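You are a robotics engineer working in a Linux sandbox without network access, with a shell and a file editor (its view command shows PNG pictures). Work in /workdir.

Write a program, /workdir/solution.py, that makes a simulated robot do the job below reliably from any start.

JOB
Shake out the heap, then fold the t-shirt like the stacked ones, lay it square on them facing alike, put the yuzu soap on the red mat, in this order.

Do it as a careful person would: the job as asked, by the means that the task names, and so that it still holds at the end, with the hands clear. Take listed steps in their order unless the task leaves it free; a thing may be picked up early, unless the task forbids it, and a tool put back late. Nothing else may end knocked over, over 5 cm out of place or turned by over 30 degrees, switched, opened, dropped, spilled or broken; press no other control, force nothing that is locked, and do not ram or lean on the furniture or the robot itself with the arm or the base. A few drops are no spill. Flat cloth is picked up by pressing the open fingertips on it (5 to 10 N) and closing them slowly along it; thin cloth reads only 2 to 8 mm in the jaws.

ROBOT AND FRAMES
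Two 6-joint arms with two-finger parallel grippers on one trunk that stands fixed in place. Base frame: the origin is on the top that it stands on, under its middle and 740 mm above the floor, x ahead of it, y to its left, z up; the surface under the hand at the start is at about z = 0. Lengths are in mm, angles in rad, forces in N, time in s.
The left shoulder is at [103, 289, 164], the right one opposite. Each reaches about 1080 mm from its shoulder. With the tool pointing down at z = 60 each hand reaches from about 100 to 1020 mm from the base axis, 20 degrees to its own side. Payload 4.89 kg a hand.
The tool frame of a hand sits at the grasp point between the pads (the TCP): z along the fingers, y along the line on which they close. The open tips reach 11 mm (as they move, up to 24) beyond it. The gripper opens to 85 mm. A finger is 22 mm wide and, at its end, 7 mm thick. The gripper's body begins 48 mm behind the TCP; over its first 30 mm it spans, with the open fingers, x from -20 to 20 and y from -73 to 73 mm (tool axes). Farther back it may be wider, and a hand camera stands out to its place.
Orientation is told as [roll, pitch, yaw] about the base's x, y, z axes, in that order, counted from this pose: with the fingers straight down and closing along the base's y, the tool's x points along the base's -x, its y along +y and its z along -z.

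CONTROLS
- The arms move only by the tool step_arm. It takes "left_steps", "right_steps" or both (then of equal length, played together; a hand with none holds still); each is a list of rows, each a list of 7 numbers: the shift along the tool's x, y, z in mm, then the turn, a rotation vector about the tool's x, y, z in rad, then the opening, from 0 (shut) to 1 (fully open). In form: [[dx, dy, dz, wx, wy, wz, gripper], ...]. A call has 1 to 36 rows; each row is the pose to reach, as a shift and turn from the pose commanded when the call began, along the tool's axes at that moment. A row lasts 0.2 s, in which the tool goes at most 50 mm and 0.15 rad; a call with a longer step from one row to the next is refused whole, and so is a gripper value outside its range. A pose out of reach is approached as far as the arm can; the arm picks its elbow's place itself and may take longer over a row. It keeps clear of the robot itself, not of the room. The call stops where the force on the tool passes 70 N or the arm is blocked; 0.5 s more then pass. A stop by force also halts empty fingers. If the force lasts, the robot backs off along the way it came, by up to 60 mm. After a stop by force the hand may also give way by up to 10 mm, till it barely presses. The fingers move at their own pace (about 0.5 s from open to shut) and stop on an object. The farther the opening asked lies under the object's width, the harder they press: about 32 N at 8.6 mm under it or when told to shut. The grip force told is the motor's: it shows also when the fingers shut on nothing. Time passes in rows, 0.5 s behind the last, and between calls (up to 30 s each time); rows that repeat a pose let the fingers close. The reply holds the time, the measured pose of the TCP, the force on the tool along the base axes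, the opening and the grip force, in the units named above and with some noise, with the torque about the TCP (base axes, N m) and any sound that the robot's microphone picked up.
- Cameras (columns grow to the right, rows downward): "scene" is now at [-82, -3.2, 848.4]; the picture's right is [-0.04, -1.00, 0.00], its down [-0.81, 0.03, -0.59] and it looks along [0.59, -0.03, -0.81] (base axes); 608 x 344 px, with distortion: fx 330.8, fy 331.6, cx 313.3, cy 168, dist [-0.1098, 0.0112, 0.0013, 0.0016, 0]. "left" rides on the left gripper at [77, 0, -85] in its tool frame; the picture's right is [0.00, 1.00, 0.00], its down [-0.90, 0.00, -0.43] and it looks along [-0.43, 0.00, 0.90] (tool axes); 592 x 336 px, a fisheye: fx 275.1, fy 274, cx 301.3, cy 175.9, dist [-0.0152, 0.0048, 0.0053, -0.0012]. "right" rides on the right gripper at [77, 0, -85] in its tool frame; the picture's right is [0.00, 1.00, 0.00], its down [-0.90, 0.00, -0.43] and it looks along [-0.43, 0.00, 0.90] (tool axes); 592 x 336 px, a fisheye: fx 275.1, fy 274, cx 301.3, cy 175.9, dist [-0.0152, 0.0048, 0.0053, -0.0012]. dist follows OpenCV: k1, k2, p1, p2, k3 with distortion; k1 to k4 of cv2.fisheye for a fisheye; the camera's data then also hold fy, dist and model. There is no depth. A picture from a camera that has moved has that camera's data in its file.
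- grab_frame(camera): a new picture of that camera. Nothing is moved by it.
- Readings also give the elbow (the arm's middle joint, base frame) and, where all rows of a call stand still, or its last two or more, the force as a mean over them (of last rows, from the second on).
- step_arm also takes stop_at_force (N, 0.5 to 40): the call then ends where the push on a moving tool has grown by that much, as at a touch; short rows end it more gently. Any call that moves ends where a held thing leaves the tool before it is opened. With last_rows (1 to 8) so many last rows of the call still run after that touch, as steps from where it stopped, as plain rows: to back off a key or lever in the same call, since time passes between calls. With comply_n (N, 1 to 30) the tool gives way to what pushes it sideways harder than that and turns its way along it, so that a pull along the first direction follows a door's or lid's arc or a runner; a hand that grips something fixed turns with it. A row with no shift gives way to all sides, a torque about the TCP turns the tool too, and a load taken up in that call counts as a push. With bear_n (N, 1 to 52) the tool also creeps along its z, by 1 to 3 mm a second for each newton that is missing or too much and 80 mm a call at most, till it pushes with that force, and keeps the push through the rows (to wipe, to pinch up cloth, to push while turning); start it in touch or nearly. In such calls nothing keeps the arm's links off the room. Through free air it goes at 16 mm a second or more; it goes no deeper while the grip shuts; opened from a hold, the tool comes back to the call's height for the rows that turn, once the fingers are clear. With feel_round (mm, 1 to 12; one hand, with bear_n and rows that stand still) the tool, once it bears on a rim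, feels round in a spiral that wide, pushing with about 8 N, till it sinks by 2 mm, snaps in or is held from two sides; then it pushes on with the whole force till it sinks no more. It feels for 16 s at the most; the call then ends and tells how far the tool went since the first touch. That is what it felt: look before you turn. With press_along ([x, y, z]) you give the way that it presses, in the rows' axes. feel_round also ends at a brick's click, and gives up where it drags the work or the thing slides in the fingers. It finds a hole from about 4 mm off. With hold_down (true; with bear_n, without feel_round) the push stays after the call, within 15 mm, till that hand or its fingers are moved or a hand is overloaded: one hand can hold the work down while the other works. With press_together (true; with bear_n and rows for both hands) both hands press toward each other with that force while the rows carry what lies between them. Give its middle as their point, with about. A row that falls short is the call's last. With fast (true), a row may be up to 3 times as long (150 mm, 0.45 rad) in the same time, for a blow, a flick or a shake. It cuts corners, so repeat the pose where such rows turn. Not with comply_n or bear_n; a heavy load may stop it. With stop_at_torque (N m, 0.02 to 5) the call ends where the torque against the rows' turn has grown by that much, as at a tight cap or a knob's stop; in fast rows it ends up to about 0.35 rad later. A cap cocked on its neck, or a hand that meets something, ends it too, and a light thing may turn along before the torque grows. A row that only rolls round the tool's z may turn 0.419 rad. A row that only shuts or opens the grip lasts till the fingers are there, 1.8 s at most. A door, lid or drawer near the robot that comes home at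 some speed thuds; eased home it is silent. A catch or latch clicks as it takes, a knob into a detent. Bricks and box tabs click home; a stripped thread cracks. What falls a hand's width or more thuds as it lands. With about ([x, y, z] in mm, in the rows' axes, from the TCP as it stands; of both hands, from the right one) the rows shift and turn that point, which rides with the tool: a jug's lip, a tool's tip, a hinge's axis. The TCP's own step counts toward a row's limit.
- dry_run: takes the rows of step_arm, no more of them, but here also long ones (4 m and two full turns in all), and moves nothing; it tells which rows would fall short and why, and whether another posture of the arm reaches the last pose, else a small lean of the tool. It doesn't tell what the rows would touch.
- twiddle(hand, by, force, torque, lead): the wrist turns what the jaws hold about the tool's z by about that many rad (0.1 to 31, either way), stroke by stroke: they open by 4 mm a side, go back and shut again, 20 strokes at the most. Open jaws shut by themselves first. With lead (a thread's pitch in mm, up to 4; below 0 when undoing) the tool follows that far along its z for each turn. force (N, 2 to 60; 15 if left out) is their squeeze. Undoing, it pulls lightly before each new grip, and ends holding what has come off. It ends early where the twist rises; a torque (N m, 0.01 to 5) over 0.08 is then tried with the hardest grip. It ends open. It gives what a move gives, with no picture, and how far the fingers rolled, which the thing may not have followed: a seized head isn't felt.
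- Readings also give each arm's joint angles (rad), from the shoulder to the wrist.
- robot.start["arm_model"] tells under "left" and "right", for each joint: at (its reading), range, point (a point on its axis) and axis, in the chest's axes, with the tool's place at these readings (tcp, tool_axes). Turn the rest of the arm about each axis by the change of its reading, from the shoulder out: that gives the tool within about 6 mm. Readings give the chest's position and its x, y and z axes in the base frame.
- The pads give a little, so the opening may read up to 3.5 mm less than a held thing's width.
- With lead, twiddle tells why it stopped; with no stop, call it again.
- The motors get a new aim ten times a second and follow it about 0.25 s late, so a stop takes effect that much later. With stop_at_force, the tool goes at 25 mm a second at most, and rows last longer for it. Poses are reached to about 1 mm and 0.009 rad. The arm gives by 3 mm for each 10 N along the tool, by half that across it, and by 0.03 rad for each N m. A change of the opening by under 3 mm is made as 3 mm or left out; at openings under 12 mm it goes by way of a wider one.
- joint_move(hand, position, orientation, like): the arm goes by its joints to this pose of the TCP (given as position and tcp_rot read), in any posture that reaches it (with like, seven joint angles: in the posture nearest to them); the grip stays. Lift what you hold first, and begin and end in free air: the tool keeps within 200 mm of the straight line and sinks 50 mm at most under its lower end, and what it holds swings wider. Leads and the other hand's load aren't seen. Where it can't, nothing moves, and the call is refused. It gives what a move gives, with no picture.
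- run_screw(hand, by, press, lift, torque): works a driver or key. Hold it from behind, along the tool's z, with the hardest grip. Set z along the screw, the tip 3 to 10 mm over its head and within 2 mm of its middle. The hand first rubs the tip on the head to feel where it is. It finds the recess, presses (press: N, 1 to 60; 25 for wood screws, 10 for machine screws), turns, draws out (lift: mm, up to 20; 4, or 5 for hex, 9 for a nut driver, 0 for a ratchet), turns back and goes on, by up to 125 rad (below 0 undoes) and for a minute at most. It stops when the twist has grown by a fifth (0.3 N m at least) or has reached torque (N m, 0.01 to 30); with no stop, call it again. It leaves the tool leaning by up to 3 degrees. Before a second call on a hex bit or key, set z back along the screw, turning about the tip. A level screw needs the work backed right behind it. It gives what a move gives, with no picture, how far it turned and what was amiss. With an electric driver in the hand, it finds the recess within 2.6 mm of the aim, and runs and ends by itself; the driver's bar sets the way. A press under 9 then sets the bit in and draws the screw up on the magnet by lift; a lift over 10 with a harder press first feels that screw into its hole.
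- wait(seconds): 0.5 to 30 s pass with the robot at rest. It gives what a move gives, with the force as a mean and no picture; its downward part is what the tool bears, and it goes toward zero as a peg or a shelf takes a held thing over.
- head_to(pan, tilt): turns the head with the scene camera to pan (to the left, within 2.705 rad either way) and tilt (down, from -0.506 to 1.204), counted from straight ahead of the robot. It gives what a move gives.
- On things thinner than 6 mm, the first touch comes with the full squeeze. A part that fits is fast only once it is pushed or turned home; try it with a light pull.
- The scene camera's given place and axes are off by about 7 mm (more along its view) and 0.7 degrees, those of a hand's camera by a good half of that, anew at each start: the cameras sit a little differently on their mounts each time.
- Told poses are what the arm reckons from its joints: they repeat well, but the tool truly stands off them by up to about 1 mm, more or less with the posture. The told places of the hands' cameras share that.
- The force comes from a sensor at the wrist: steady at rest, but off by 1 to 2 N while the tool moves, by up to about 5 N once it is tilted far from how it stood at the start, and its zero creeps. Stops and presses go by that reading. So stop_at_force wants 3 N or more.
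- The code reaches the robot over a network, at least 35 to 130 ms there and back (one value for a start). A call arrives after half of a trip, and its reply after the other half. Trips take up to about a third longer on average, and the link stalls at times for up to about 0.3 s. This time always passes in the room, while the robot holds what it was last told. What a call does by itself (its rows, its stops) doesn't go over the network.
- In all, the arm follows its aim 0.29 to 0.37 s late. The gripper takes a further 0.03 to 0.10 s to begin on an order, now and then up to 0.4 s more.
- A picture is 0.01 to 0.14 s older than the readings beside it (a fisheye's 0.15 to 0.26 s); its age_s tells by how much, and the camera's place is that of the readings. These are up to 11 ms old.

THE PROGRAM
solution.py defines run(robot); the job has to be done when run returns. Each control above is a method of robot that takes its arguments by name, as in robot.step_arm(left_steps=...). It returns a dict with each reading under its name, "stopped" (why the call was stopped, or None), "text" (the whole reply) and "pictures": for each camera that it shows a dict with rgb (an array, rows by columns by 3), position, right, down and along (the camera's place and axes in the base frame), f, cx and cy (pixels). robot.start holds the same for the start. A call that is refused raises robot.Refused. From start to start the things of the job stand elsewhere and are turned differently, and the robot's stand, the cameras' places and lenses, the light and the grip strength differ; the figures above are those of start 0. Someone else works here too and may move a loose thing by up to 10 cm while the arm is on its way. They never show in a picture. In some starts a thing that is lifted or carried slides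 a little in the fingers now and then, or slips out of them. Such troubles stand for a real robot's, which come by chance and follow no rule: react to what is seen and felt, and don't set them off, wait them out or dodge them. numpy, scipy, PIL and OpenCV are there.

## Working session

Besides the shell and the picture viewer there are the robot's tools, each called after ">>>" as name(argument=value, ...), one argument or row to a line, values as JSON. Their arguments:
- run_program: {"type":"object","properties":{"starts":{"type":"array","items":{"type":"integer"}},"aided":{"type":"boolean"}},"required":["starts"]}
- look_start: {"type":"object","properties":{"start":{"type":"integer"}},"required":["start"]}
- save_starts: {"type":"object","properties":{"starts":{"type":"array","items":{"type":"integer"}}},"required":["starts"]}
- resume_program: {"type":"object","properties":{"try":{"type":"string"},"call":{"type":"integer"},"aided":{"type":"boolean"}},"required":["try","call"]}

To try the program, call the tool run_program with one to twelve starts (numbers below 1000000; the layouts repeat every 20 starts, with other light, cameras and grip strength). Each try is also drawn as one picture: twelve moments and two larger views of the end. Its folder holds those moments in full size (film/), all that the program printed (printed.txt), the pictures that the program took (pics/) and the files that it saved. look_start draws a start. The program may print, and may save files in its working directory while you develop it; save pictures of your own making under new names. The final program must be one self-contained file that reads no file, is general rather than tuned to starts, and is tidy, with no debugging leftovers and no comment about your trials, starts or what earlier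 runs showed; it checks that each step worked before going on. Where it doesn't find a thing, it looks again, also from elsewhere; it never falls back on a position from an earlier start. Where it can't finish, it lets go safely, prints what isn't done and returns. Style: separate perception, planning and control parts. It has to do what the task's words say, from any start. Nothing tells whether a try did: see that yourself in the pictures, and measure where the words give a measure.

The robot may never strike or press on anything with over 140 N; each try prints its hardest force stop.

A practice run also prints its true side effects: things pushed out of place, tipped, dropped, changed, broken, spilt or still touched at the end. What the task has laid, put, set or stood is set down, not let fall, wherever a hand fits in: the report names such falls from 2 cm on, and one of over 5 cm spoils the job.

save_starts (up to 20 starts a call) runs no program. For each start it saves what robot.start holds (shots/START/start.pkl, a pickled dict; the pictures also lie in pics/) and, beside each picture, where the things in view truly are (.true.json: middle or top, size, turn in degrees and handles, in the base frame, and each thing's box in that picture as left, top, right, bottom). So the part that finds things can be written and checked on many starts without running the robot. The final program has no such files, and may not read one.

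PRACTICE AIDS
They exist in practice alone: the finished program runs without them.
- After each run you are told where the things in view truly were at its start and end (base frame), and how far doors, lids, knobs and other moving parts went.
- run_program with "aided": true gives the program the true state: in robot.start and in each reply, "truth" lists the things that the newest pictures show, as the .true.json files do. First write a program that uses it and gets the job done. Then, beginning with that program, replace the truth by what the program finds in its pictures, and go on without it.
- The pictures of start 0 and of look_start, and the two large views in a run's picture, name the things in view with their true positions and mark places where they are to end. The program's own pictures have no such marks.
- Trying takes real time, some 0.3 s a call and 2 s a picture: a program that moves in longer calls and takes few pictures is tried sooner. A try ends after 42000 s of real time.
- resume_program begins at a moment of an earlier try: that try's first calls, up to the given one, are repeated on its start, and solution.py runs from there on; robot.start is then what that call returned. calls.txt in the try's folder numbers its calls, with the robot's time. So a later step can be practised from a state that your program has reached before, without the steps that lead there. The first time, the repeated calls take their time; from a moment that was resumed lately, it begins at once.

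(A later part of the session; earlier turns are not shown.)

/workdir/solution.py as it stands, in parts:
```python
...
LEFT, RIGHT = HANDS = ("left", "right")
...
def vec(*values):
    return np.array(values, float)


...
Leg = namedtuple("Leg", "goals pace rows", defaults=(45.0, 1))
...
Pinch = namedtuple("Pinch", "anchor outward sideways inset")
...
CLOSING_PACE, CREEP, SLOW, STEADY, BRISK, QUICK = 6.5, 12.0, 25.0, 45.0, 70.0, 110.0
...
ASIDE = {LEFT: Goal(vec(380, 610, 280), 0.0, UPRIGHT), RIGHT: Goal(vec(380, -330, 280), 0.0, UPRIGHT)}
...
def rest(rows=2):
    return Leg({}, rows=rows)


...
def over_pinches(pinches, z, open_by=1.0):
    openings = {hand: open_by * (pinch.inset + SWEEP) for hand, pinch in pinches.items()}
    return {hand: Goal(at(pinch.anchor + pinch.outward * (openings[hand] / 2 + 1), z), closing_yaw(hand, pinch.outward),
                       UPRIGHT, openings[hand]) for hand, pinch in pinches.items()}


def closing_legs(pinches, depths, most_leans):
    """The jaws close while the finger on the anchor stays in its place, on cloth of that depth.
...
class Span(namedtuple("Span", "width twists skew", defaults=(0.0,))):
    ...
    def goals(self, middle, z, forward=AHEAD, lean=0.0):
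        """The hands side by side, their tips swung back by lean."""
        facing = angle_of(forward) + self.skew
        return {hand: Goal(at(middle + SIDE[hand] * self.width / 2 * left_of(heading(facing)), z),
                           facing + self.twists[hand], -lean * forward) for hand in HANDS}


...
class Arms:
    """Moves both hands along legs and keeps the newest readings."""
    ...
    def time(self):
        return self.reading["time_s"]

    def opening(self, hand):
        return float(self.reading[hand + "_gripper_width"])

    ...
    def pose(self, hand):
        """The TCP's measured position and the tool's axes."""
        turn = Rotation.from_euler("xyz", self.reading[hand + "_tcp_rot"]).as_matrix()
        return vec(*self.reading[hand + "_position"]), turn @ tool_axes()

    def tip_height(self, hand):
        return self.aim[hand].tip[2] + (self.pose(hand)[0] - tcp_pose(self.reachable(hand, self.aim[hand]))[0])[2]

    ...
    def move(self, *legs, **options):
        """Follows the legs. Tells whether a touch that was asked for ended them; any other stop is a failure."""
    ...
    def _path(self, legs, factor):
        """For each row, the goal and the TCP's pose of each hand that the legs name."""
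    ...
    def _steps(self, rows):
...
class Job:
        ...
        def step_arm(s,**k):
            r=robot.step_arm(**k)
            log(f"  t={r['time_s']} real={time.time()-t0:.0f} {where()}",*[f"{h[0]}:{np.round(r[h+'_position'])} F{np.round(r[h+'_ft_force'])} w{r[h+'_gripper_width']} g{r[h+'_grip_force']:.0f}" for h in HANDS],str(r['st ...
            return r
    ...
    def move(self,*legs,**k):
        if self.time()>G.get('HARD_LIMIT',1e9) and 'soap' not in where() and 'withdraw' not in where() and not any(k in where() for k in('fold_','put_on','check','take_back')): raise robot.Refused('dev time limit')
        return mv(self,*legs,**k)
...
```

```bash
cd /workdir/dev; cat src/c_plan.py src/x_dev.py build.sh ed.py
```

```text
# ---------------------------------------------------------------- planning

Goal = namedtuple("Goal", "tip yaw lean opening", defaults=(None,) * 4)
Goal.__doc__ = """A hand's pose. tip lies between the fingertips, as high as the lower one. At yaw 0 the jaws close
along y. lean is the way and the angle by which the tips are swung out. What is None stays as it is."""
Leg = namedtuple("Leg", "goals pace rows", defaults=(45.0, 1))
Leg.__doc__ = """A straight way to a goal for each hand named, at pace mm a row and in at least so many rows."""
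Pinch = namedtuple("Pinch", "anchor outward sideways inset")
Pinch.__doc__ = """One finger presses on the anchor, inset from the cloth's edge; the other sweeps in from outward.
At a corner, sideways points to its second edge."""

CLOSING_PACE, CREEP, SLOW, STEADY, BRISK, QUICK = 6.5, 12.0, 25.0, 45.0, 70.0, 110.0
UPRIGHT = vec(0, 0)
INSET, STRIP_INSET, PACKET_INSET = 27.0, 38.0, 55.0    # the more layers, the deeper a pinch has to be to catch all
SWEEP = 18.0    # the outer finger starts this far outside the edge
HOVER_Z, PILE_Z = 90.0, 46.0
SCOOPING_LEAN, HANGING_LEAN, LAYING_LEAN = 0.3, 0.3, 0.45
PRESS, PRESS_GIVE = 7.0, 2.0    # the force with which a finger pins cloth, and how far the arm gives under it

OUT_OF_VIEW = {LEFT: Goal(vec(400, 340, 400), 0.0, UPRIGHT, 30.0), RIGHT: Goal(vec(400, -130, 400), 0.0, UPRIGHT, 30.0)}
ASIDE = {LEFT: Goal(vec(380, 610, 280), 0.0, UPRIGHT), RIGHT: Goal(vec(380, -330, 280), 0.0, UPRIGHT)}
HANGING_PLACE = vec(430, 110)
SOAP_REST = Box(vec(160, -170), heading(1.1), 100.0, 100.0)


def rest(rows=2):
    return Leg({}, rows=rows)


def closing_yaw(hand, way):
    """The yaw at which the jaws close along a way, with the hand's camera turned from the other hand."""
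    middle = -SIDE[hand] * np.pi / 4
    return middle + wrap(angle_of(way) - np.pi / 2 - middle, np.pi)


def tip_pinch(points, direction):
    end, outward = tip_of(points, direction)
    return Pinch(end - 31 * outward, outward, None, 31.0)


def pinch_near(shirt, place):
    """A pinch at the sharpest end of the outline around a place."""
    distances = norm(shirt.outline - place)
    tip = most_jutting(shirt.outline[distances < distances.min() + 35], shirt.points, 50)
    near = shirt.points[norm(shirt.points - tip) < 55]
    return tip_pinch(near, unit(tip - near.mean(0)))


def middle_pinch(points):
    return Pinch(points[norm(points - points.mean(0)).argmin()], LEFTWARD, None, INSET)


def lie_free(corners, clearance):
    """Whether both hands can take two corners at once without catching the shirt's other layer."""
    return (abs(corners[0].place[1] - corners[1].place[1]) > 220
            and all(corner.clearance > clearance or corner.from_crease < 60 for corner in corners))


def side_margin(inset):
    return min(0.6 * inset, FINGER_WIDTH)


def corner_pinch(points, outward, sideways, inset=INSET, aim=None):
    """A pinch across the edge toward outward, at its corner toward sideways."""
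    corner = points[np.argmax(points @ (outward + sideways if aim is None else aim))]
    guess = Pinch(corner - inset * outward - side_margin(inset) * sideways, outward, sideways, inset)
    return refit(guess, points) or guess


def end_pinches(points, outward, inset=INSET, left_way=LEFTWARD):
    """A pinch for each hand at the corners of the cloth's end toward outward."""
    return share_out([corner_pinch(points, outward, way * left_of(outward), inset) for way in (1, -1)], left_way)


def side_pinches(points, axis, outward):
    """The pinches on one side of a flat shirt: at the corner of the hem and at the sleeve."""
    return corner_pinch(points, outward, -axis), corner_pinch(points, outward, axis, aim=outward + 0.55 * axis)


def drawn_out(anchor, neck, axis, outward):
    """Where a pinch at a sleeve would lie if the sleeve had no pleat and a little slack."""
    back, out = min((neck - anchor) @ axis, 105), (anchor - neck) @ outward
    return neck - back * axis + np.clip(72 + 1.5 * back, out - 8, out + 25) * outward


def refit(pinch, points):
    """The pinch where these points of the cloth put it; None if they show no such edge near it."""
    near = points[norm(points - pinch.anchor) < 75]
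    if len(near) < 100:
        return None
    if pinch.sideways is None:
        fitted = tip_pinch(near, pinch.outward)
        return fitted if (fitted.anchor - pinch.anchor) @ pinch.outward < 36 else None
    anchor = pinch.anchor
    for way, gap in 2 * ((pinch.sideways, side_margin(pinch.inset)), (pinch.outward, pinch.inset)):
        reach = np.median(extent(near, anchor - 30 * way, way)) - 30
        anchor = anchor + way * (reach - gap if np.isfinite(reach) else 0)
    return pinch._replace(anchor=anchor) if norm(anchor - pinch.anchor) < 40 else None


def share_out(pinches, left_way=LEFTWARD):
    """Two pinches by hand: the left one takes that which lies farther along left_way."""
    return dict(zip(HANDS, sorted(pinches, key=lambda pinch: -pinch.anchor @ left_way)))


def over_pinches(pinches, z, open_by=1.0):
    openings = {hand: open_by * (pinch.inset + SWEEP) for hand, pinch in pinches.items()}
    return {hand: Goal(at(pinch.anchor + pinch.outward * (openings[hand] / 2 + 1), z), closing_yaw(hand, pinch.outward),
                       UPRIGHT, openings[hand]) for hand, pinch in pinches.items()}


def closing_legs(pinches, depths, most_leans):
    """The jaws close while the finger on the anchor stays in its place, on cloth of that depth.

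    The hand leans to keep the other finger down on the table, where it gathers the lowest layer too.
    """
    def scooping(hand, goal):
        slope = (1.6 * depths[hand] - 1.9) / max(goal.opening, depths[hand] + FINGER_THICKNESS + 2)
        lean = max(min(slope, most_leans[hand]), 0.0)
        z = max(depths[hand] - (goal.opening + FINGER_THICKNESS) * np.sin(lean), 0.0) - PRESS_GIVE
        return goal._replace(tip=at(goal.tip, z), lean=-lean * pinches[hand].outward)

    steps = round((max(pinch.inset for pinch in pinches.values()) + SWEEP) / CLOSING_PACE)
    return [Leg({hand: scooping(hand, goal) for hand, goal in over_pinches(pinches, 0, open_by).items()})
            for open_by in (1, *np.linspace(1, 0, steps + 1))]


def shifted(goals, by, opening=None):
    return {hand: Goal(goal.tip + by, opening=opening) for hand, goal in goals.items()}


def shaking_legs(goals):
    return [Leg(shifted(goals, vec(swing, 0, -0.7 * abs(swing))), QUICK) for swing in (50, -50, 50, 0)]


def trailing_legs(hand, holds, z):
    """One hand lifts the shirt, shakes it and, from height z, draws it out on the table; the other lets go."""
    other, side = OTHER[hand], SIDE[hand]
    top = {hand: Goal(vec(430, 100 - 240 * side, 690), 0.0, vec(0, -1.1 * side))}
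    end = vec(430, 420, 120) if hand == LEFT else vec(430, -160, 170)
    return [Leg({hand: Goal(at(holds, 120)), other: Goal(opening=40.0)}, BRISK, 2),
            Leg({hand: Goal(at((holds + top[hand].tip[:2]) / 2, 400), 0.0, vec(0, -0.6 * side)), other: ASIDE[other]}, BRISK),
            Leg(top, BRISK), *shaking_legs(top), Leg({hand: Goal(at(top[hand].tip, z))}, BRISK),
            Leg({hand: Goal(end, lean=vec(0, -0.5 * side)), other: OUT_OF_VIEW[other]}, 60.0), rest(1)]


class Span(namedtuple("Span", "width twists skew", defaults=(0.0,))):
    """Both hands on one edge: how far apart they are, each one's yaw against the edge, and the edge's own turn."""

    @classmethod
    def of(cls, goals, forward=None):
        facing = angle_of(left_of(goals[RIGHT].tip - goals[LEFT].tip))
        return cls(norm((goals[LEFT].tip - goals[RIGHT].tip)[:2]), {hand: goals[hand].yaw - facing for hand in HANDS},
                   0.0 if forward is None else facing - angle_of(forward))

    def goals(self, middle, z, forward=AHEAD, lean=0.0):
        """The hands side by side, their tips swung back by lean."""
        facing = angle_of(forward) + self.skew
        return {hand: Goal(at(middle + SIDE[hand] * self.width / 2 * left_of(heading(facing)), z),
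                           facing + self.twists[hand], -lean * forward) for hand in HANDS}


def roomy_place(room, wish, forward, needs):
    """The place near a wish from which each point (along, across, margin) has its margin of free table around it."""
    along, across, margins = np.transpose(needs)
    places = Grid(wish - 100, wish + 101, 5.0).points.reshape(-1, 2)
    points = places[:, None] + along[:, None] * forward + across[:, None] * left_of(forward)
    lack = np.maximum(margins - TABLE.sample(room, points), 0).sum(1)
    return places[np.argmin(norm(places - wish) + 5 * lack)]


def laying_legs(span, length, end, forward, floor=0.0, drag=30.0):
    """A cloth that hangs by length is laid forward, and dragged a little so that it ends taut."""
    return [Leg(span.goals(end - (length + drag) * forward, floor + length + 12, forward, HANGING_LEAN), 55.0), rest(3),
            Leg(span.goals(end - 0.6 * drag * forward, floor + 22, forward, LAYING_LEAN), 40.0),
            Leg(span._replace(width=span.width - 4).goals(end, floor + 11, forward, LAYING_LEAN), CREEP)]


def turning_legs(span, length):
    """A hanging cloth is turned by a quarter and laid toward the right, so that the held edge can be taken anew."""
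    start, end = vec(440, 220), vec(440, 0)
    return [Leg(span.goals((HANGING_PLACE + start) / 2, length + 15, heading(np.pi / 4)), BRISK),
            Leg(span.goals(start, length - 40, LEFTWARD), BRISK), Leg(span.goals(start, 240, LEFTWARD, -0.2), BRISK),
            Leg(span.goals(end + 20 * LEFTWARD, 22, LEFTWARD, -LAYING_LEAN)),
            Leg(span._replace(width=span.width - 4).goals(end, 11, LEFTWARD, -LAYING_LEAN), CREEP)]


def leaving_legs(goals, forward, inset):
    """The jaws open and draw off forward, so that the edge slides from them and falls flat."""
    def drawn_off(by, rise, lean):
        return {hand: Goal(goal.tip + at(by * forward, rise), lean=-lean * forward) for hand, goal in goals.items()}

    return [Leg(shifted(goals, at(10 * forward, 0), 30.0), rows=2),
            Leg(drawn_off(inset + SWEEP, 14, HANGING_LEAN), 18.0), Leg(drawn_off(inset + 8, 110, 0), BRISK)]


def folding_legs(goals, places, line, inward, z):
    """Each hand swings inward and comes down, at height z, on the mirror image of its place in a fold line."""
    radii = {hand: (line - place) @ inward for hand, place in places.items()}
    steps = 8 if max(radii.values()) < 160 else 12

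    def swung(hand, share):
        start, end = goals[hand].tip, at(places[hand] + 2 * radii[hand] * inward, z)
        rise = vec(0, 0, 0.78 * radii[hand] * np.sin(np.pi * share))
        return Goal(start + (end - start) * (1 - np.cos(np.pi * share)) / 2 + rise, lean=-inward * LAYING_LEAN * share)

    return [Leg({hand: swung(hand, share) for hand in HANDS}) for share in np.arange(1, steps + 1) / steps]


def peeling_legs(goals, inward, length, shares):
    """The held end of a cloth is drawn up over the rest, by shares of its length, without dragging the other end."""
    return [Leg(shifted(goals, length * at(inward * share, share ** 0.8)), 35.0) for share in shares]


def stacking_legs(goals, inward, length, end, forward):
    """A folded shirt is lifted clear, carried over and laid on the stack with its other face up."""
    span = Span.of(goals, inward)
    return [*peeling_legs(goals, inward, length, (0.7, 1.0)), Leg(shifted(goals, at(inward * length, length + 75))),
            Leg(span.goals(end - length * forward, length + 80, forward, HANGING_LEAN)),
            *laying_legs(span, length, end, forward, PILE_Z, 15.0)]


def way_round_heap(points):
    """Places on the near side of the heap."""
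    near, left = max(points[:, 0].min() - 50, 190), max(points[:, 1].max() + 50, 300)
    return [vec(420, left), vec(near + 60, left - 40), vec(near, left - 140), vec(near, 0)]


def way_round_stack(stack, mat):
    """Places on the near side of the stack."""
    before = -stack.length / 2 - 45
    return [stack.point(before, stack.width / 2), stack.point(before, stack.local(mat.centre)[1] + 30)]


def carrying_legs(hand, foot, start, way, target, z):
    """A low carry along that part of a way which still lies ahead; it ends squared to the target."""
    ahead = [place for place in way if norm(place - target.centre) < norm(start - target.centre)]
    return [Leg({hand: Goal(at(start, z))}), *(Leg({hand: Goal(at(place, z), angle_of(place - foot[:2]))}) for place in ahead),
            Leg({hand: Goal(at(target.centre, z), closing_yaw(hand, left_of(target.axis)))})]




import pickle, time, sys, traceback
STARTS=%STARTS%
_run=run
def run(robot):
    G=globals(); t0=time.time(); f=open('log.txt','w'); S={'n':0,'T':{},'job':None}
    p=vec(*robot.start['left_position'],*robot.start['right_position']); idx=min(STARTS,key=lambda k:norm(p-STARTS[k]))
    np.set_printoptions(precision=2,suppress=True,linewidth=250)
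    def log(*a): print(*a,file=f,flush=True)
    def where():
        fr=sys._getframe(); names=[]
        while fr:
            if isinstance(fr.f_locals.get('self'),Job) and fr.f_code.co_name not in('<lambda>','<dictcomp>','<genexpr>','<listcomp>','fold_and_stack'): names.append(fr.f_code.co_name); S['job']=fr.f_locals['self']
            fr=fr.f_back
        return '.'.join(names[::-1])
    def truth(r):
        for t in r.get('truth') or []:
            k=t['name']
            if k.startswith('folded'): k+=str(int(t.get('centre',t.get('top',[0,0,0]))[2]//12))
            S['T'][k]=t
    class Proxy:
        start=robot.start; Refused=robot.Refused; head_to=staticmethod(robot.head_to)
        def step_arm(s,**k):
            r=robot.step_arm(**k)
            log(f"  t={r['time_s']} real={time.time()-t0:.0f} {where()}",*[f"{h[0]}:{np.round(r[h+'_position'])} F{np.round(r[h+'_ft_force'])} w{r[h+'_gripper_width']} g{r[h+'_grip_force']:.0f}" for h in HANDS],str(r['stopped'] or '')[:110],*[l[:200] for l in r['text'].split('\n') if 'sound' in l or 'short by' in l])
            return r
        def grab_frame(s,camera,tag=''):
            r=robot.grab_frame(camera=camera); truth(r); S['n']+=1; w=where(); A=S['job'].arms; name=f"d{S['n']:03d}_{w}{tag}_{camera}"; E=getattr(S['job'],'eyes',None); pic=dict(r['pictures'][camera]); err=np.zeros(3)
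            if E: err=E.scene_error if camera=='scene' else E.errors[camera]@camera_axes(pic); pic['position']=pic['position']+err
            pickle.dump(dict(pic=pic,err=err,stack=S['job'].stack and tuple(S['job'].stack) if E else None,truth=dict(S['T']),reading={k:v for k,v in A.reading.items() if k not in('pictures','text')},links2=A.arm_links(LEFT)+A.arm_links(RIGHT) if camera=='scene' else A.finger_links(camera)),open(name+'.pkl','wb'))
            t=S['T'].get('blue t-shirt'); log('PIC',name,*([t.get('lies_open'),t.get('own_corners'),t.get('neck')] if t and camera=='scene' else []))
            return r
    P=Proxy(); truth(robot.start)
    def show(v):
        if isinstance(v,np.ndarray): return str(v) if v.size<5 else '..'
        if isinstance(v,(tuple,list)): return '('+' '.join(map(show,v))+')'
        if isinstance(v,dict): return '{'+' '.join(k[0]+':'+show(x) for k,x in v.items())+'}'
        return f'{v:.2f}' if isinstance(v,float) else str(v)
    def watch(owner,name,before=None,after=None,tell=True):
        g=G[name] if owner is None else getattr(owner,name)
        def w(*a,**k):
            if before: before()
            r=g(*a,**k)
            if tell: log('=',name,show(r))
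            if after: after()
            return r
        G.__setitem__(name,w) if owner is None else setattr(owner,name,w)
    pics=lambda tag,*cams:lambda:[P.grab_frame(c,tag) for c in cams]
    late=lambda fn:lambda:fn() if any(k in where() for k in('fold','put_on','hem')) else None
    for n in('find_mat','find_soap','find_stack','find_tray','measure_body','find_neck','fit_lay','camera_error','find_flat_body','pinch_near','roomy_place','end_pinches','side_pinches'): watch(None,n)
    g=refit
    def refit2(pinch,points):
        r=g(pinch,points)
        if sys._getframe(1).f_code.co_name!='corner_pinch': log('= refit',show(pinch.anchor),'->',r and show(r.anchor-pinch.anchor))
        return r
    G['refit']=refit2
    watch(Job,'hang',after=pics('+hang','scene')); watch(Eyes,'hanging_print'); watch(Arms,'tip_height')
    watch(Job,'pinch',after=late(pics('+held',*HANDS)),tell=False)
    watch(None,'leaving_legs',before=late(pics('+down','scene',*HANDS)),tell=False)
    mv=Arms.move
    def move(self,*legs,**k):
        if self.time()>G.get('HARD_LIMIT',1e9) and 'soap' not in where() and 'withdraw' not in where() and not any(k in where() for k in('fold_','put_on','check','take_back')): raise robot.Refused('dev time limit')
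        return mv(self,*legs,**k)
    Arms.move=move
    def pat():
        J=S['job'];s=J.stack
        J.arms.move(*[Leg({RIGHT:Goal(at(s.point(a,c),PILE_Z+z),angle_of(s.axis),UPRIGHT,75.)},STEADY,2) for a,c in((-95,45),(-95,-45),(-30,-45),(-30,45),(40,45),(40,-45)) for z in(55,11,11,55)])
        J.look_at_stack(62)
    if G.get('PAT',0): watch(Job,'check_pile',after=pat,tell=False)
    watch(Job,'put_down',after=pics('+put','scene'),tell=False)
    watch(Job,'withdraw',after=pics('+end','scene',RIGHT),tell=False)
    Failed.__init__=lambda s,m:log('FAILED',where(),m)
    G.update(%SETTINGS%); log('idx',idx,%SETTINGS%)
    try: _run(P)
    except Exception: log(traceback.format_exc()); print(traceback.format_exc()[-600:])
    log('TRUTH',S['T'])
# build.sh final | build.sh dev 'dict(...)'
cd /workdir
python3 - "$@" <<'P'
import pickle,sys
t=''.join(open('dev/src/'+f+'.py').read() for f in 'a_base b_see c_plan d_control e_job'.split())
if sys.argv[1]=='dev':
    S={};import os
    for i in sorted(map(int,os.listdir('shots'))):
        s=pickle.load(open(f'shots/{i}/start.pkl','rb'));S[i]=s['left_position']+s['right_position']
    t+=open('dev/src/x_dev.py').read().replace('%STARTS%',str(S)).replace('%SETTINGS%',sys.argv[2])
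open('solution.py','w').write(t)
P
def sub(f,a,b):
    f='/workdir/dev/src/'+f+'.py';t=open(f).read(); assert t.count(a)==1,(f,a,t.count(a)); open(f,'w').write(t.replace(a,b))
def cut(f,a,b,new):
    f='/workdir/dev/src/'+f+'.py';t=open(f).read(); assert t.count(a)==1,(f,a,t.count(a)); i=t.index(a); j=t.index(b,i); open(f,'w').write(t[:i]+new+t[j:])
```

```bash
cd /workdir; ls runs | tail -14; cat dev/story.py; for d in runs/017_*; do echo $d; grep -h "\.pinch " $d/log.txt | grep -oE "[lr]:\[[^]]*\] F\[[^]]*\] w[0-9.]+ g[0-9]+" | awk '{w=substr($(NF-1),2)+0; g=substr($NF,2)+0; if (w<13) printf "%s%s/%s ", substr($1,1,1), w, g}' | cut -c1-900; echo; done
```

```text
015_start27
016_start27
017_start40
017_start42
017_start44
017_start45
017_start48
017_start50
017_start51
017_start53
017_start54
017_start56
017_start57
017_start59
import sys,glob,re
for d in sorted(glob.glob(f'/workdir/runs/{sys.argv[1]}_start*'),key=lambda f:(len(f),f)):
    out=[];t=0;last=None
    for l in open(d+'/log.txt'):
        m=re.match(r'  t=([\d.]+) real=(\d+) (\S*)',l)
        if m:
            t=float(m[1]);real=m[2];st=[s for s in m[3].split('.') if s.startswith(('spread','fold_','put_','park','shake','check','take_b'))];st=st[-1] if st else last
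            if st!=last: out.append(f'[{t:.0f} {st.replace("spread_","")}]');last=st
            if 'short by' in l: out.append('SHORT'+re.search(r'short by ([\d]+)',l)[1])
            if 'sound' in l: out.append('SOUND')
        if l.startswith('FAILED'): out.append('FAIL:'+' '.join(l.split()[2:])[:48].upper())
        if l.startswith('= hang '): out.append('hang'+l[8:11])
        if l.startswith('= hanging_print True'): out.append('PRINT')
        if l.startswith('= measure_body'): out.append('body'+'/'.join(re.findall(r'(\d+)\.\d+\)? ?',l.split(']')[-1])) if 'None' not in l else 'bodyNone')
        if l.startswith('= fit_lay'): out.append('m'+l[12:15])
        if l.startswith('Traceback'): out.append('CRASH')
    print(d.split('start')[1],'real',real,' '.join(out),'\n')
runs/017_start40
r3.9/40 r3.6/40 r3.6/40 l2.3/35 r3.6/40 l2.3/34 l2.3/34 l2.3/34 r6.8/8 l2.3/35 r6.8/7 l2.3/34 r6.8/7 l2.3/34 r6.8/7 r2.3/40 r2.3/39 r2.3/40 l3.1/38 r2.3/40 l2.9/38 r2.9/36 l2.9/39 r2.3/40 l2.3/35 r2.9/36 l2.3/39 r2.3/39 l2.3/35 r3.1/34 l7.3/8 r7.3/4 l7.3/7 r7.3/3 l7.3/8 r7.3/4 l7.3/8 r7.3/4 l7.5/33 r7.5/30 

runs/017_start42
r4/30 r3.2/30 r3.2/30 l2.4/29 r3.2/30 l2.4/30 l2.4/30 l2.4/30 r5.6/7 l2.4/30 r5.2/6 l2.4/30 r5.2/6 l2.4/30 r5.2/6 r4/4 r4/4 r4/4 r4/4 r4/4 r4/4 l3.6/30 r4/4 l5.6/3 r3.6/4 l5.6/4 r3.6/5 l5.6/4 r3.6/4 l5.6/3 r3.6/5 l2.8/9 r2.4/30 l2.8/9 r2.4/30 l2.8/9 r2.4/30 l2.8/9 r2.4/30 l2.8/30 r4.4/5 l2.8/30 r4.4/5 l2.8/30 r4.4/5 l2.8/30 r4.4/5 l5.6/3 r3.2/4 l5.6/3 r3.2/3 l5.6/3 r3.2/3 l5.6/4 r3.2/4 l2.4/30 r4.8/5 l2.4/30 r4.8/6 l2.4/30 r4.8/6 l2.4/30 r4.8/5 l4/30 r6.4/10 l4/30 r6/10 l4/30 r6/10 l4/30 r6/9 l9.2/28 r7.6/28 

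runs/017_start44
r6.4/4 r6.4/5 r6.4/5 r6.4/5 r3.2/28 r3.2/28 l2.4/27 r3.2/28 l2.4/27 l2.4/28 l2.4/28 r5.6/3 l2.4/28 r5.6/3 l2.4/28 r5.6/2 l2.4/28 r5.6/2 r2.8/28 r2.8/28 r2.8/28 l3.2/28 r2.8/28 l2.8/28 r2.4/26 l6/3 r2.8/28 l6/3 r2.8/28 l6/3 r2.8/28 l6/3 r2.8/28 l2.8/28 r2.8/27 l2.8/28 r3.6/28 l7.2/4 r7.6/9 l7.2/4 r7.6/8 l7.2/4 r7.6/9 l7.2/4 r7.6/8 l8/27 r8/25 

runs/017_start45
r7.6/4 r7.6/4 r7.6/4 r7.6/4 r3.9/28 r3.9/28 l2.8/28 r3.9/27 l2.5/28 l2.5/28 l2.5/28 r6.7/4 l2.5/28 r6.7/5 l2.5/28 r6.7/4 l2.5/28 r6.7/4 r2.8/25 r2.5/24 r2.5/24 l3.6/28 r2.5/25 l2.5/22 r2.8/28 l2.8/27 r2.8/28 l7.3/3 r2.5/28 l7.3/4 r2.5/28 l7.3/3 r2.5/28 l7.3/4 r2.5/28 l2.8/26 r3.1/28 l8.1/6 r8.1/7 l8.1/5 r8.1/7 l8.1/5 r8.1/6 l8.1/6 r8.1/7 l10.1/26 r8.1/27 

runs/017_start48
r6.8/6 r6.8/6 r6.8/5 r6.8/5 r6.1/4 r6.1/4 l6.1/2 r6.1/4 l6.1/3 r6.1/3 l6.1/2 r6.1/3 l6.1/2 r6.1/3 l3.7/24 l3.7/23 l3.7/24 r4.1/24 l6.8/6 r6.1/5 l6.8/6 r5.4/5 l6.8/6 r5.4/4 l6.8/6 r5.4/4 l6.5/3 r6.1/5 l6.1/2 r6.1/4 l6.1/2 r6.1/4 l6.1/2 r6.1/4 l2.7/24 r6.8/4 l2.7/24 r6.8/4 l2.7/24 r6.8/4 l2.7/24 r6.8/5 l3.1/24 r5.1/3 l3.1/24 r5.1/4 l3.1/25 r5.1/3 l3.1/24 r5.1/3 l5.4/4 r7.1/5 l5.4/4 r7.1/5 l5.4/4 r7.1/4 l5.4/4 r7.1/5 l5.4/4 r6.8/3 l5.4/4 r6.5/2 l5.4/4 r6.5/3 l5.4/4 r6.5/3 l6.5/6 r5.1/3 l6.5/6 r5.1/3 l6.5/6 r5.1/3 l6.5/6 r5.1/3 

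runs/017_start50
r6.1/6 r6.1/7 r6.1/7 r6.1/6 r5.7/4 r5.7/5 l2.7/34 r5.7/4 l2.7/35 l2.7/35 l2.7/35 r3/34 r3/34 r2.7/35 r2.7/35 l4.2/34 r2.7/36 r2.3/31 r1.9/30 r1.9/30 l2.7/32 r1.9/30 l5.7/3 r2.3/35 l3/35 r2.3/35 l2.7/35 r2.3/33 l2.7/34 r3/30 l3/35 r1.9/33 l2.3/32 r4.2/34 l7.2/7 r7.6/10 l7.2/6 r7.6/10 l7.2/6 r7.6/10 l7.2/6 r7.6/10 l8/30 r7.6/28 

runs/017_start51
r5.6/3 r5.6/3 r5.6/4 r5.6/3 r5.2/2 r5.2/2 l4/20 r5.2/2 l3.6/20 l3.6/20 l3.6/20 r6/5 l3.6/20 r6/4 l3.6/20 r6/4 l3.6/20 r6/4 r3.6/20 r3.6/20 r3.6/20 l3.2/19 r3.6/20 r2.4/18 r2.4/18 r2.4/19 l7.6/4 r2.4/19 l7.6/4 r2.4/19 l7.6/4 r2.4/18 l7.6/4 r2.4/19 l2.4/20 r6.8/2 l2.4/20 r6.8/2 l2.4/20 r6.8/2 l2.4/20 r6.8/2 

runs/017_start53
r4/41 r3.6/42 r3.6/42 l2.8/42 r3.6/42 l2.4/42 l2.4/42 l2.4/42 r2.8/42 r4/42 r3.6/42 r3.6/42 l6.8/5 r3.6/42 l6.8/5 r3.6/42 l6.8/4 r3.6/42 l6.8/4 r3.6/42 l2.4/42 r2.4/36 l2.4/33 r2.4/41 l2.8/42 r2.4/42 l2.8/42 r3.2/38 l6/6 r7.6/6 l6/6 r7.6/7 l6/6 r7.6/6 l6/5 r7.6/6 l8.4/37 r8/37 

runs/017_start54
r5.7/3 r5.7/3 r5.7/3 r5.7/3 r4.2/24 r4.2/24 l3.4/23 r4.2/24 l3.4/24 l3.4/23 l3.4/24 r2.7/21 l2.7/23 r2.7/24 l2.3/24 r6.8/3 l2.3/24 r6.8/2 l2.3/24 r6.8/2 l2.3/24 r6.8/3 l6.8/2 r2.7/24 l6.8/3 r2.7/23 l6.8/3 r2.7/24 l6.8/3 r2.7/24 l2.7/22 r4.2/22 l6.5/4 r8/7 l6.5/4 r8/7 l6.5/4 r8/7 l6.5/4 r8/7 l8.4/17 r9.1/24 

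runs/017_start56
r4.4/36 r4/35 r4/35 l2.4/36 r4/36 l2.4/36 l2.4/36 l2.4/36 r5.6/5 l2.4/36 r5.6/5 l2.4/36 r5.6/4 l2.4/36 r5.6/4 r4.4/4 r4.4/4 r4.4/4 r4.4/4 r2.8/36 r2.8/36 l5.6/6 r2.8/36 l5.6/6 r2.8/36 l5.6/7 r2.8/36 l5.6/6 r2.8/36 l5.2/4 r2.4/36 l5.2/5 r2.4/36 l5.2/5 r2.4/36 l5.2/4 r2.4/36 r8.8/16 r7.6/12 r7.6/12 l3.6/6 r7.6/12 l3.6/6 r7.6/12 l3.6/6 r7.6/12 l3.6/6 r7.6/12 l3.6/5 l3.6/5 l3.6/5 r3.6/8 l3.6/5 r3.6/9 l3.6/5 r3.6/9 l3.6/5 r3.6/8 l2.8/8 r2.4/36 l2.8/8 r2.4/36 l2.8/8 r2.4/36 l2.8/8 r2.4/36 l2.4/36 r4.8/5 l2.4/36 r4.8/4 l2.4/36 r4.8/4 l2.4/35 r4.8/5 l2.4/36 r2.8/36 

runs/017_start57
r7.3/4 r7.3/4 r7.3/3 r7.3/4 r4.5/27 r4.5/27 l3.5/27 r4.5/27 l3.1/26 l3.1/27 l3.1/26 r2.8/27 r3.1/26 r3.1/26 r3.1/26 l2.8/25 r3.1/26 l2.8/22 r2.8/27 l2.8/26 r2.8/27 l2.4/27 r3.1/24 l7.3/3 r3.1/22 l6.6/3 r3.1/23 l6.6/3 r3.1/23 l6.6/2 r3.1/23 l6.6/4 r6.3/4 l6.3/4 r6.3/4 l6.3/4 r6.3/3 l6.3/4 r6.3/3 l8.8/26 r8.4/27 

runs/017_start59
r3.2/39 r3.2/39 r3.2/39 l6.7/4 r3.2/39 l6.7/4 r3.2/38 l6.7/5 r3.2/38 l6.7/4 r3.2/39 l3.5/44 l3.5/44 l3.5/43 r3.5/43 r2.4/43 r2.4/42 r2.4/42 l3.5/38 r2.4/42 l2.4/39 r2.4/44 l6.7/5 r2.4/44 l6.7/4 r2.4/44 l6.7/5 r2.4/44 l6.7/4 r2.4/44 l3.2/37 r2.4/44 l2.4/38 r2.9/44 l3.2/43 r2.9/44 l3.2/35 r4/44 l7.2/38 r7.2/40 
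```

```bash
cd /workdir; python3 dev/story.py 013; python3 dev/story.py 017
```

```text
20 real 3428 [7 park_soap] [34 shake_out] [37 across] hang540 [86 further] m.93 [88 across] hang521 [127 further] m.94 [131 by_sleeves] hang519 [158 further] m.95 [161 by_hem] hang331 PRINT hang336 [207 fold_sides] body464/342/2 [210 fold_side] [222 fold_sides] [224 fold_side] [236 fold_in_half] body479/202/17 [255 put_on_stack] body246/205/5 [279 check_pile] FAIL:NO SQUARELY FOLDED SHIRT SHOWS ON TOP OF THE STA 

21 real 2967 [7 park_soap] [32 shake_out] [35 across] hang419 [88 further] m.97 [91 by_hem] hang340 [114 fold_sides] body483/350/10 [118 fold_side] [131 fold_sides] [133 fold_side] [146 fold_in_half] body487/205/5 [167 put_on_stack] body256/210/9 [198 check_pile] FAIL:NO SQUARELY FOLDED SHIRT SHOWS ON TOP OF THE STA FAIL:NO SQUARELY FOLDED SHIRT SHOWS ON TOP OF THE STA [221 put_down] FAIL:SQUARELY FOLDED SHIRT SHOWS ON TOP OF THE STACK 

23 real 2861 [8 park_soap] [38 shake_out] [40 across] hang521 [88 further] m.96 [91 by_hem] hang337 [112 fold_sides] body482/347/2 [115 fold_side] [127 fold_sides] [130 fold_side] [141 fold_in_half] body485/187/7 [160 put_on_stack] body247/200/5 [189 check_pile] [206 put_soap_on_mat] 

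24 real 3411 [8 park_soap] [32 shake_out] [35 across] hang524 [85 further] m.92 [87 across] hang555 [123 further] m.94 [126 by_sleeves] hang518 [148 further] m.97 [152 by_hem] hang338 PRINT hang336 [200 fold_sides] body471/347/2 [202 fold_side] [214 fold_sides] [216 fold_side] [228 fold_in_half] body475/167/27 [246 put_on_stack] body250/177/7 [268 check_pile] 

26 real 3117 [8 park_soap] [36 shake_out] [38 across] hang508 [90 further] m.95 [94 by_sleeves] hang522 [116 further] m.94 [119 by_hem] hang328 [141 fold_sides] body466/340/2 [144 fold_side] [156 fold_sides] [159 fold_side] [178 fold_in_half] body472/187/7 [197 put_on_stack] body247/190/7 [223 check_pile] [240 put_soap_on_mat] 

27 real 2900 [7 park_soap] [35 shake_out] [38 across] hang561 [91 further] m.97 [94 by_sleeves] hang525 [117 further] m.96 [120 by_hem] hang330 [143 fold_sides] body476/345/7 [146 fold_side] [159 fold_sides] [162 fold_side] [174 fold_in_half] body485/182/5 [193 put_on_stack] body250/190/10 [218 check_pile] FAIL:NO SQUARELY FOLDED SHIRT SHOWS ON TOP OF THE STA FAIL:NO SQUARELY FOLDED SHIRT SHOWS ON TOP OF THE STA [240 put_down] FAIL:SQUARELY FOLDED SHIRT SHOWS ON TOP OF THE STACK 

29 real 3698 [7 park_soap] [34 shake_out] [37 across] hang424 [86 further] m.88 [90 across] hang525 [126 further] m.94 [129 across] hang500 [168 further] m.93 [171 by_sleeves] hang491 [192 further] m.96 [195 by_hem] hang340 [217 fold_sides] body481/342/2 [219 fold_side] [234 fold_sides] [237 fold_side] [249 fold_in_half] body482/195/10 [268 put_on_stack] body242/205/5 [292 check_pile] FAIL:NO SQUARELY FOLDED SHIRT SHOWS ON TOP OF THE STA 

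32 real 3138 [8 park_soap] [33 shake_out] [36 across] hang531 [87 further] m.95 [90 by_sleeves] hang538 [114 further] m.96 [117 by_hem] hang330 [139 fold_sides] body479/345/2 [141 fold_side] [156 fold_sides] [158 fold_side] [170 fold_in_half] body480/195/12 [189 put_on_stack] body247/207/7 [218 check_pile] FAIL:IN ROW 4 (RIGHT HAND): THE HELD THING LEFT THE T [227 put_down] FAIL:IN ROW 4 (RIGHT HAND): THE HELD THING LEFT THE T 

33 real 2162 [7 park_soap] [31 shake_out] [34 across] hang516 [82 further] m.79 [83 shake_out] [86 across] hang514 [133 further] m.97 [136 by_hem] FAIL:STOPPED IN ROW 1 (LEFT HAND): THE HELD THING LEF [146 put_down] FAIL:IN ROW 1 (LEFT HAND): THE HELD THING LEFT THE TO 

34 real 3324 [9 park_soap] [35 shake_out] [38 across] hang451 [89 further] m.87 [92 across] hang512 [128 further] m.91 [131 by_sleeves] hang359 [154 further] m.86 [157 by_sleeves] hang426 [178 further] m.85 [181 across] hang446 [217 further] m.94 [220 by_hem] hang330 PRINT 

35 real 3488 [7 park_soap] [34 shake_out] [36 across] hang464 [86 further] m.82 [89 across] hang504 [128 further] m.88 [131 by_sleeves] hang516 [159 further] m.97 [162 by_hem] hang349 [184 fold_sides] body482/347/5 [187 fold_side] [199 fold_sides] [202 fold_side] [215 fold_in_half] body487/190/12 [234 put_on_stack] body250/197/7 [263 check_pile] FAIL:NO SQUARELY FOLDED SHIRT SHOWS ON TOP OF THE STA 

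38 real 3553 [9 park_soap] FAIL:STOPPED IN ROW 7 (LEFT HAND): THE HELD THING LEF [52 shake_out] [56 across] hang417 [107 further] m.91 [111 across] hang464 [148 further] m.94 [151 across] hang509 [189 further] m.96 [192 by_hem] hang334 [214 fold_sides] body472/342/2 [217 fold_side] [230 fold_sides] [233 fold_side] [247 fold_in_half] body482/182/12 [266 put_on_stack] body245/187/7 FAIL:THE JAWS DID NOT GET HOLD OF THE CLOTH 

40 real 3500 [8 park_soap] [34 shake_out] [37 across] hang510 [88 further] m.95 [91 across] hang572 [128 further] m.97 [131 by_sleeves] hang504 [152 further] m.97 [155 by_hem] hang335 PRINT hang338 [200 fold_sides] body477/347/5 [202 fold_side] [215 fold_sides] [218 fold_side] [229 fold_in_half] body482/205/10 [249 put_on_stack] body252/205/10 [273 check_pile] [275 put_soap_on_mat] 

42 real 3833 [9 park_soap] [36 shake_out] [38 across] hang527 [91 further] m.83 [94 across] hang528 [134 further] m.94 [136 by_sleeves] hang524 [161 further] m.96 [164 by_hem] hang332 PRINT hang327 [215 fold_sides] body474/345/5 [218 fold_side] [232 fold_sides] [234 fold_side] [250 fold_in_half] body484/205/15 [273 put_on_stack] body253/210/7 [297 check_pile] [299 put_soap_on_mat] FAIL:STOPPED IN ROW 2 (RIGHT HAND): THE FORCE ON THE  

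44 real 3188 [8 park_soap] [44 shake_out] [46 across] hang546 [101 further] m.93 [104 across] hang495 [143 further] m.97 [145 by_hem] hang334 PRINT hang330 [195 fold_sides] body469/345/7 [197 fold_side] [209 fold_sides] [211 fold_side] [223 fold_in_half] body482/205/12 [245 put_on_stack] body254/212/4 [268 check_pile] [271 put_soap_on_mat] 

45 real 3327 [8 park_soap] [34 shake_out] [37 across] hang522 [91 further] m.95 [94 across] hang525 [130 further] m.96 [133 by_hem] hang335 PRINT hang328 [178 fold_sides] body471/350/7 [181 fold_side] [195 fold_sides] [198 fold_side] [209 fold_in_half] body481/205/7 [230 put_on_stack] body249/205/7 [253 check_pile] [255 put_soap_on_mat] 

48 real 3528 [7 park_soap] [34 shake_out] [38 across] hang401 [94 further] m.90 [97 by_hem] hang315 [123 fold_sides] body440/333/5 [124 further] m.90 [127 by_hem] hang326 [152 fold_sides] body436/341/4 [153 further] m.92 [156 by_hem] hang334 [181 fold_sides] body433/344/4 [182 further] m.92 [185 by_hem] hang351 [210 fold_sides] body433/344/7 [212 further] m.93 [214 by_hem] hang340 [239 fold_sides] body440/344/5 [241 further] m.94 [243 by_hem] hang338 [269 fold_sides] body442/343/2 [271 further] m.94 [274 by_hem] FAIL:THE SHIRT DOES NOT COME FLAT [282 put_down] FAIL:SHIRT DOES NOT COME FLAT 

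50 real 3998 [8 park_soap] [34 shake_out] [37 across] hang512 [90 further] m.89 [93 across] hang424 [129 further] m.90 [132 across] hang572 [170 further] m.96 [173 by_sleeves] hang517 [198 further] m.95 [201 by_hem] hang337 PRINT hang334 [247 fold_sides] body462/340/2 [250 fold_side] [263 fold_sides] [266 fold_side] [279 fold_in_half] body472/210/10 [300 put_on_stack] body254/210/10 [324 check_pile] [326 put_soap_on_mat] 

51 real 2686 [7 park_soap] [35 shake_out] [38 across] hang496 [95 further] m.88 [98 across] hang512 [136 further] m.84 [139 across] hang495 [180 further] m.89 [183 by_sleeves] hang501 [208 further] m.65 FAIL:SHIRT DOES NOT COME FLAT 

53 real 3397 [7 park_soap] [33 shake_out] [36 across] hang532 [87 further] m.92 [90 across] hang504 [131 further] m.96 [134 by_hem] hang342 PRINT hang327 [182 fold_sides] body475/347/4 [185 fold_side] [198 fold_sides] [200 fold_side] [214 fold_in_half] body482/205/15 [236 put_on_stack] body256/205/5 [261 check_pile] [263 put_soap_on_mat] 

54 real 2961 [8 park_soap] FAIL:STOPPED IN ROW 6 (LEFT HAND): THE HELD THING LEF FAIL:STOPPED IN ROW 7 (LEFT HAND): THE HELD THING LEF [61 shake_out] [64 across] hang553 [117 further] m.97 [120 by_sleeves] hang518 [142 further] m.97 [144 by_hem] hang343 [168 fold_sides] body485/345/5 [170 fold_side] [186 fold_sides] [189 fold_side] [201 fold_in_half] body487/205/7 [222 put_on_stack] body257/210/5 [247 check_pile] [249 put_soap_on_mat] 

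56 real 3950 [9 park_soap] [34 shake_out] [37 across] hang516 [90 further] m.87 [93 across] hang497 [137 further] m.95 [141 by_hem] FAIL:STOPPED IN ROW 1 (LEFT HAND): THE HELD THING LEF [154 put_down] [167 shake_out] [169 across] hang557 [227 further] m.98 [231 by_sleeves] hang528 [256 further] m.96 [259 by_hem] hang341 PRINT hang340 

57 real 3467 [8 park_soap] [37 shake_out] [40 across] hang456 [95 further] m.93 [99 across] hang577 [139 further] m.96 [142 by_sleeves] hang509 [164 further] m.96 [168 by_hem] hang335 [192 fold_sides] body475/342/2 [195 fold_side] [208 fold_sides] [210 fold_side] [227 fold_in_half] body476/197/12 [249 put_on_stack] body253/200/7 [273 check_pile] [276 put_soap_on_mat] 

59 real 3645 [9 park_soap] [35 shake_out] [38 across] hang497 [95 further] m.95 [98 across] hang483 [135 further] m.97 [138 by_sleeves] hang515 [161 further] m.97 [164 by_hem] hang345 PRINT hang338 [214 fold_sides] body476/355/7 [216 fold_side] [229 fold_sides] [232 fold_side] [243 fold_in_half] body490/200/7 [263 put_on_stack] body256/202/12 [287 check_pile] [290 put_soap_on_mat] 
```

```bash
cd /workdir/dev; cat kintest.py | head -30; cat > griptest.py <<'E'


def run(robot):
    A=Arms(robot)
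    A.move(Leg(ASIDE,QUICK))
    pin={RIGHT:Pinch(vec(330,-60),vec(1,0),None,27.)}
    A.move(Leg(over_pinches(pin,120),QUICK))
    for mode in 'ABCD':
        out=[]
        for i in range(10):
            A.move(Leg(over_pinches(pin,24),rows=3),Leg(over_pinches(pin,1.5),CREEP),rest(1))
            legs=closing_legs(pin,{RIGHT:A.tip_height(RIGHT)},{RIGHT:.3}); t=A.time()
            if mode=='A': A.move(*legs,bear_n=7)
            if mode=='B': A.move(*legs[:-2],legs[-1],bear_n=7)
            if mode=='C':
                A.move(*legs[:-2],bear_n=7); A.reading=robot.step_arm(right_steps=[[0]*7]); A.aim[RIGHT]=A.aim[RIGHT]._replace(opening=0.)
            if mode=='D':
                st=A._steps(A._path(legs[:-2],1.)); r=st['right_steps']; r.append(r[-1][:6]+[0]); A.reading=robot.step_arm(**st,bear_n=7)
                A.aim[RIGHT]=legs[-3].goals[RIGHT]._replace(opening=0.); A.sent[RIGHT]=A.pose(RIGHT)
            s=f"{A.opening(RIGHT)}/{A.reading['right_grip_force']:.0f}/F{A.reading['right_ft_force'][2]:.0f}/t{A.time()-t:.1f}"
            A.move(rest(2))
            out.append(s+f">{A.opening(RIGHT)}/{A.reading['right_grip_force']:.0f}")
        print(mode,*out)
    A.move(Leg(over_pinches(pin,120)))
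E
sh build.sh final; cat griptest.py >> ../solution.py
```

```text
def run(robot):
    job = Job(robot); A = job.arms
    job.survey()
    def go(tag, *legs):
        try:
            A.move(*legs); t=[l[:170] for l in A.reading['text'].split('\n') if 'short by' in l]
            print(tag, t or 'ok', round(A.time()), end=' | ')
        except Failed as e:
            print(tag, 'FAILED', e, [l[:170] for l in A.reading['text'].split('\n') if 'short by' in l], A.pose(LEFT)[0].round(), A.pose(RIGHT)[0].round())
    def up(legs, z=115): return [l._replace(goals={h: g._replace(tip=at(g.tip, max(g.tip[2], z))) for h, g in l.goals.items()}) for l in legs]
    A.move(Leg(OUT_OF_VIEW, QUICK))
    span = Span(330., {LEFT: -np.pi/2, RIGHT: np.pi/2})
    go('hang', Leg(span.goals(HANGING_PLACE, 489), BRISK))
    go('turn', *up(turning_legs(span, 463)))
    go('leave', *leaving_legs(A.aim, -LEFTWARD, INSET))
    go('out', Leg(OUT_OF_VIEW, QUICK))
    P = {LEFT: Pinch(vec(605, -5), -LEFTWARD, AHEAD, INSET), RIGHT: Pinch(vec(275, -5), -LEFTWARD, AHEAD, INSET)}
    go('over', Leg(over_pinches(P, 170), QUICK), Leg(over_pinches(P, 100), BRISK))
    s2 = Span.of(A.aim)
    go('hang2', Leg(s2.goals(HANGING_PLACE, 489), BRISK))
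    go('lay2', *up(laying_legs(s2, 463, vec(660, 85), AHEAD)))
    s3 = Span(148., span.twists)
    go('drag', Leg(s3.goals(vec(760, 85), 115), BRISK), Leg(s3.goals(vec(760, 160), 115), BRISK), Leg(s3.goals(vec(330, 160), 115, AHEAD, -.45), BRISK),
       Leg(s3.goals(vec(270, 160), 115, AHEAD, -.3), BRISK), Leg(s3.goals(vec(270, 85), 115, AHEAD, -.3), BRISK), Leg(s3.goals(vec(340, 85), 115, AHEAD, -.3), BRISK))
    low = {h: g._replace(tip=at(g.tip, 3), opening=0.) for h, g in A.aim.items()}
    go('shut', Leg({h: Goal(opening=8.) for h in HANDS}))
    L = stacking_legs(low, -AHEAD, job.stack, job.stack.axis)
    go('stack', *up(L[:5]), *L[5:])
```

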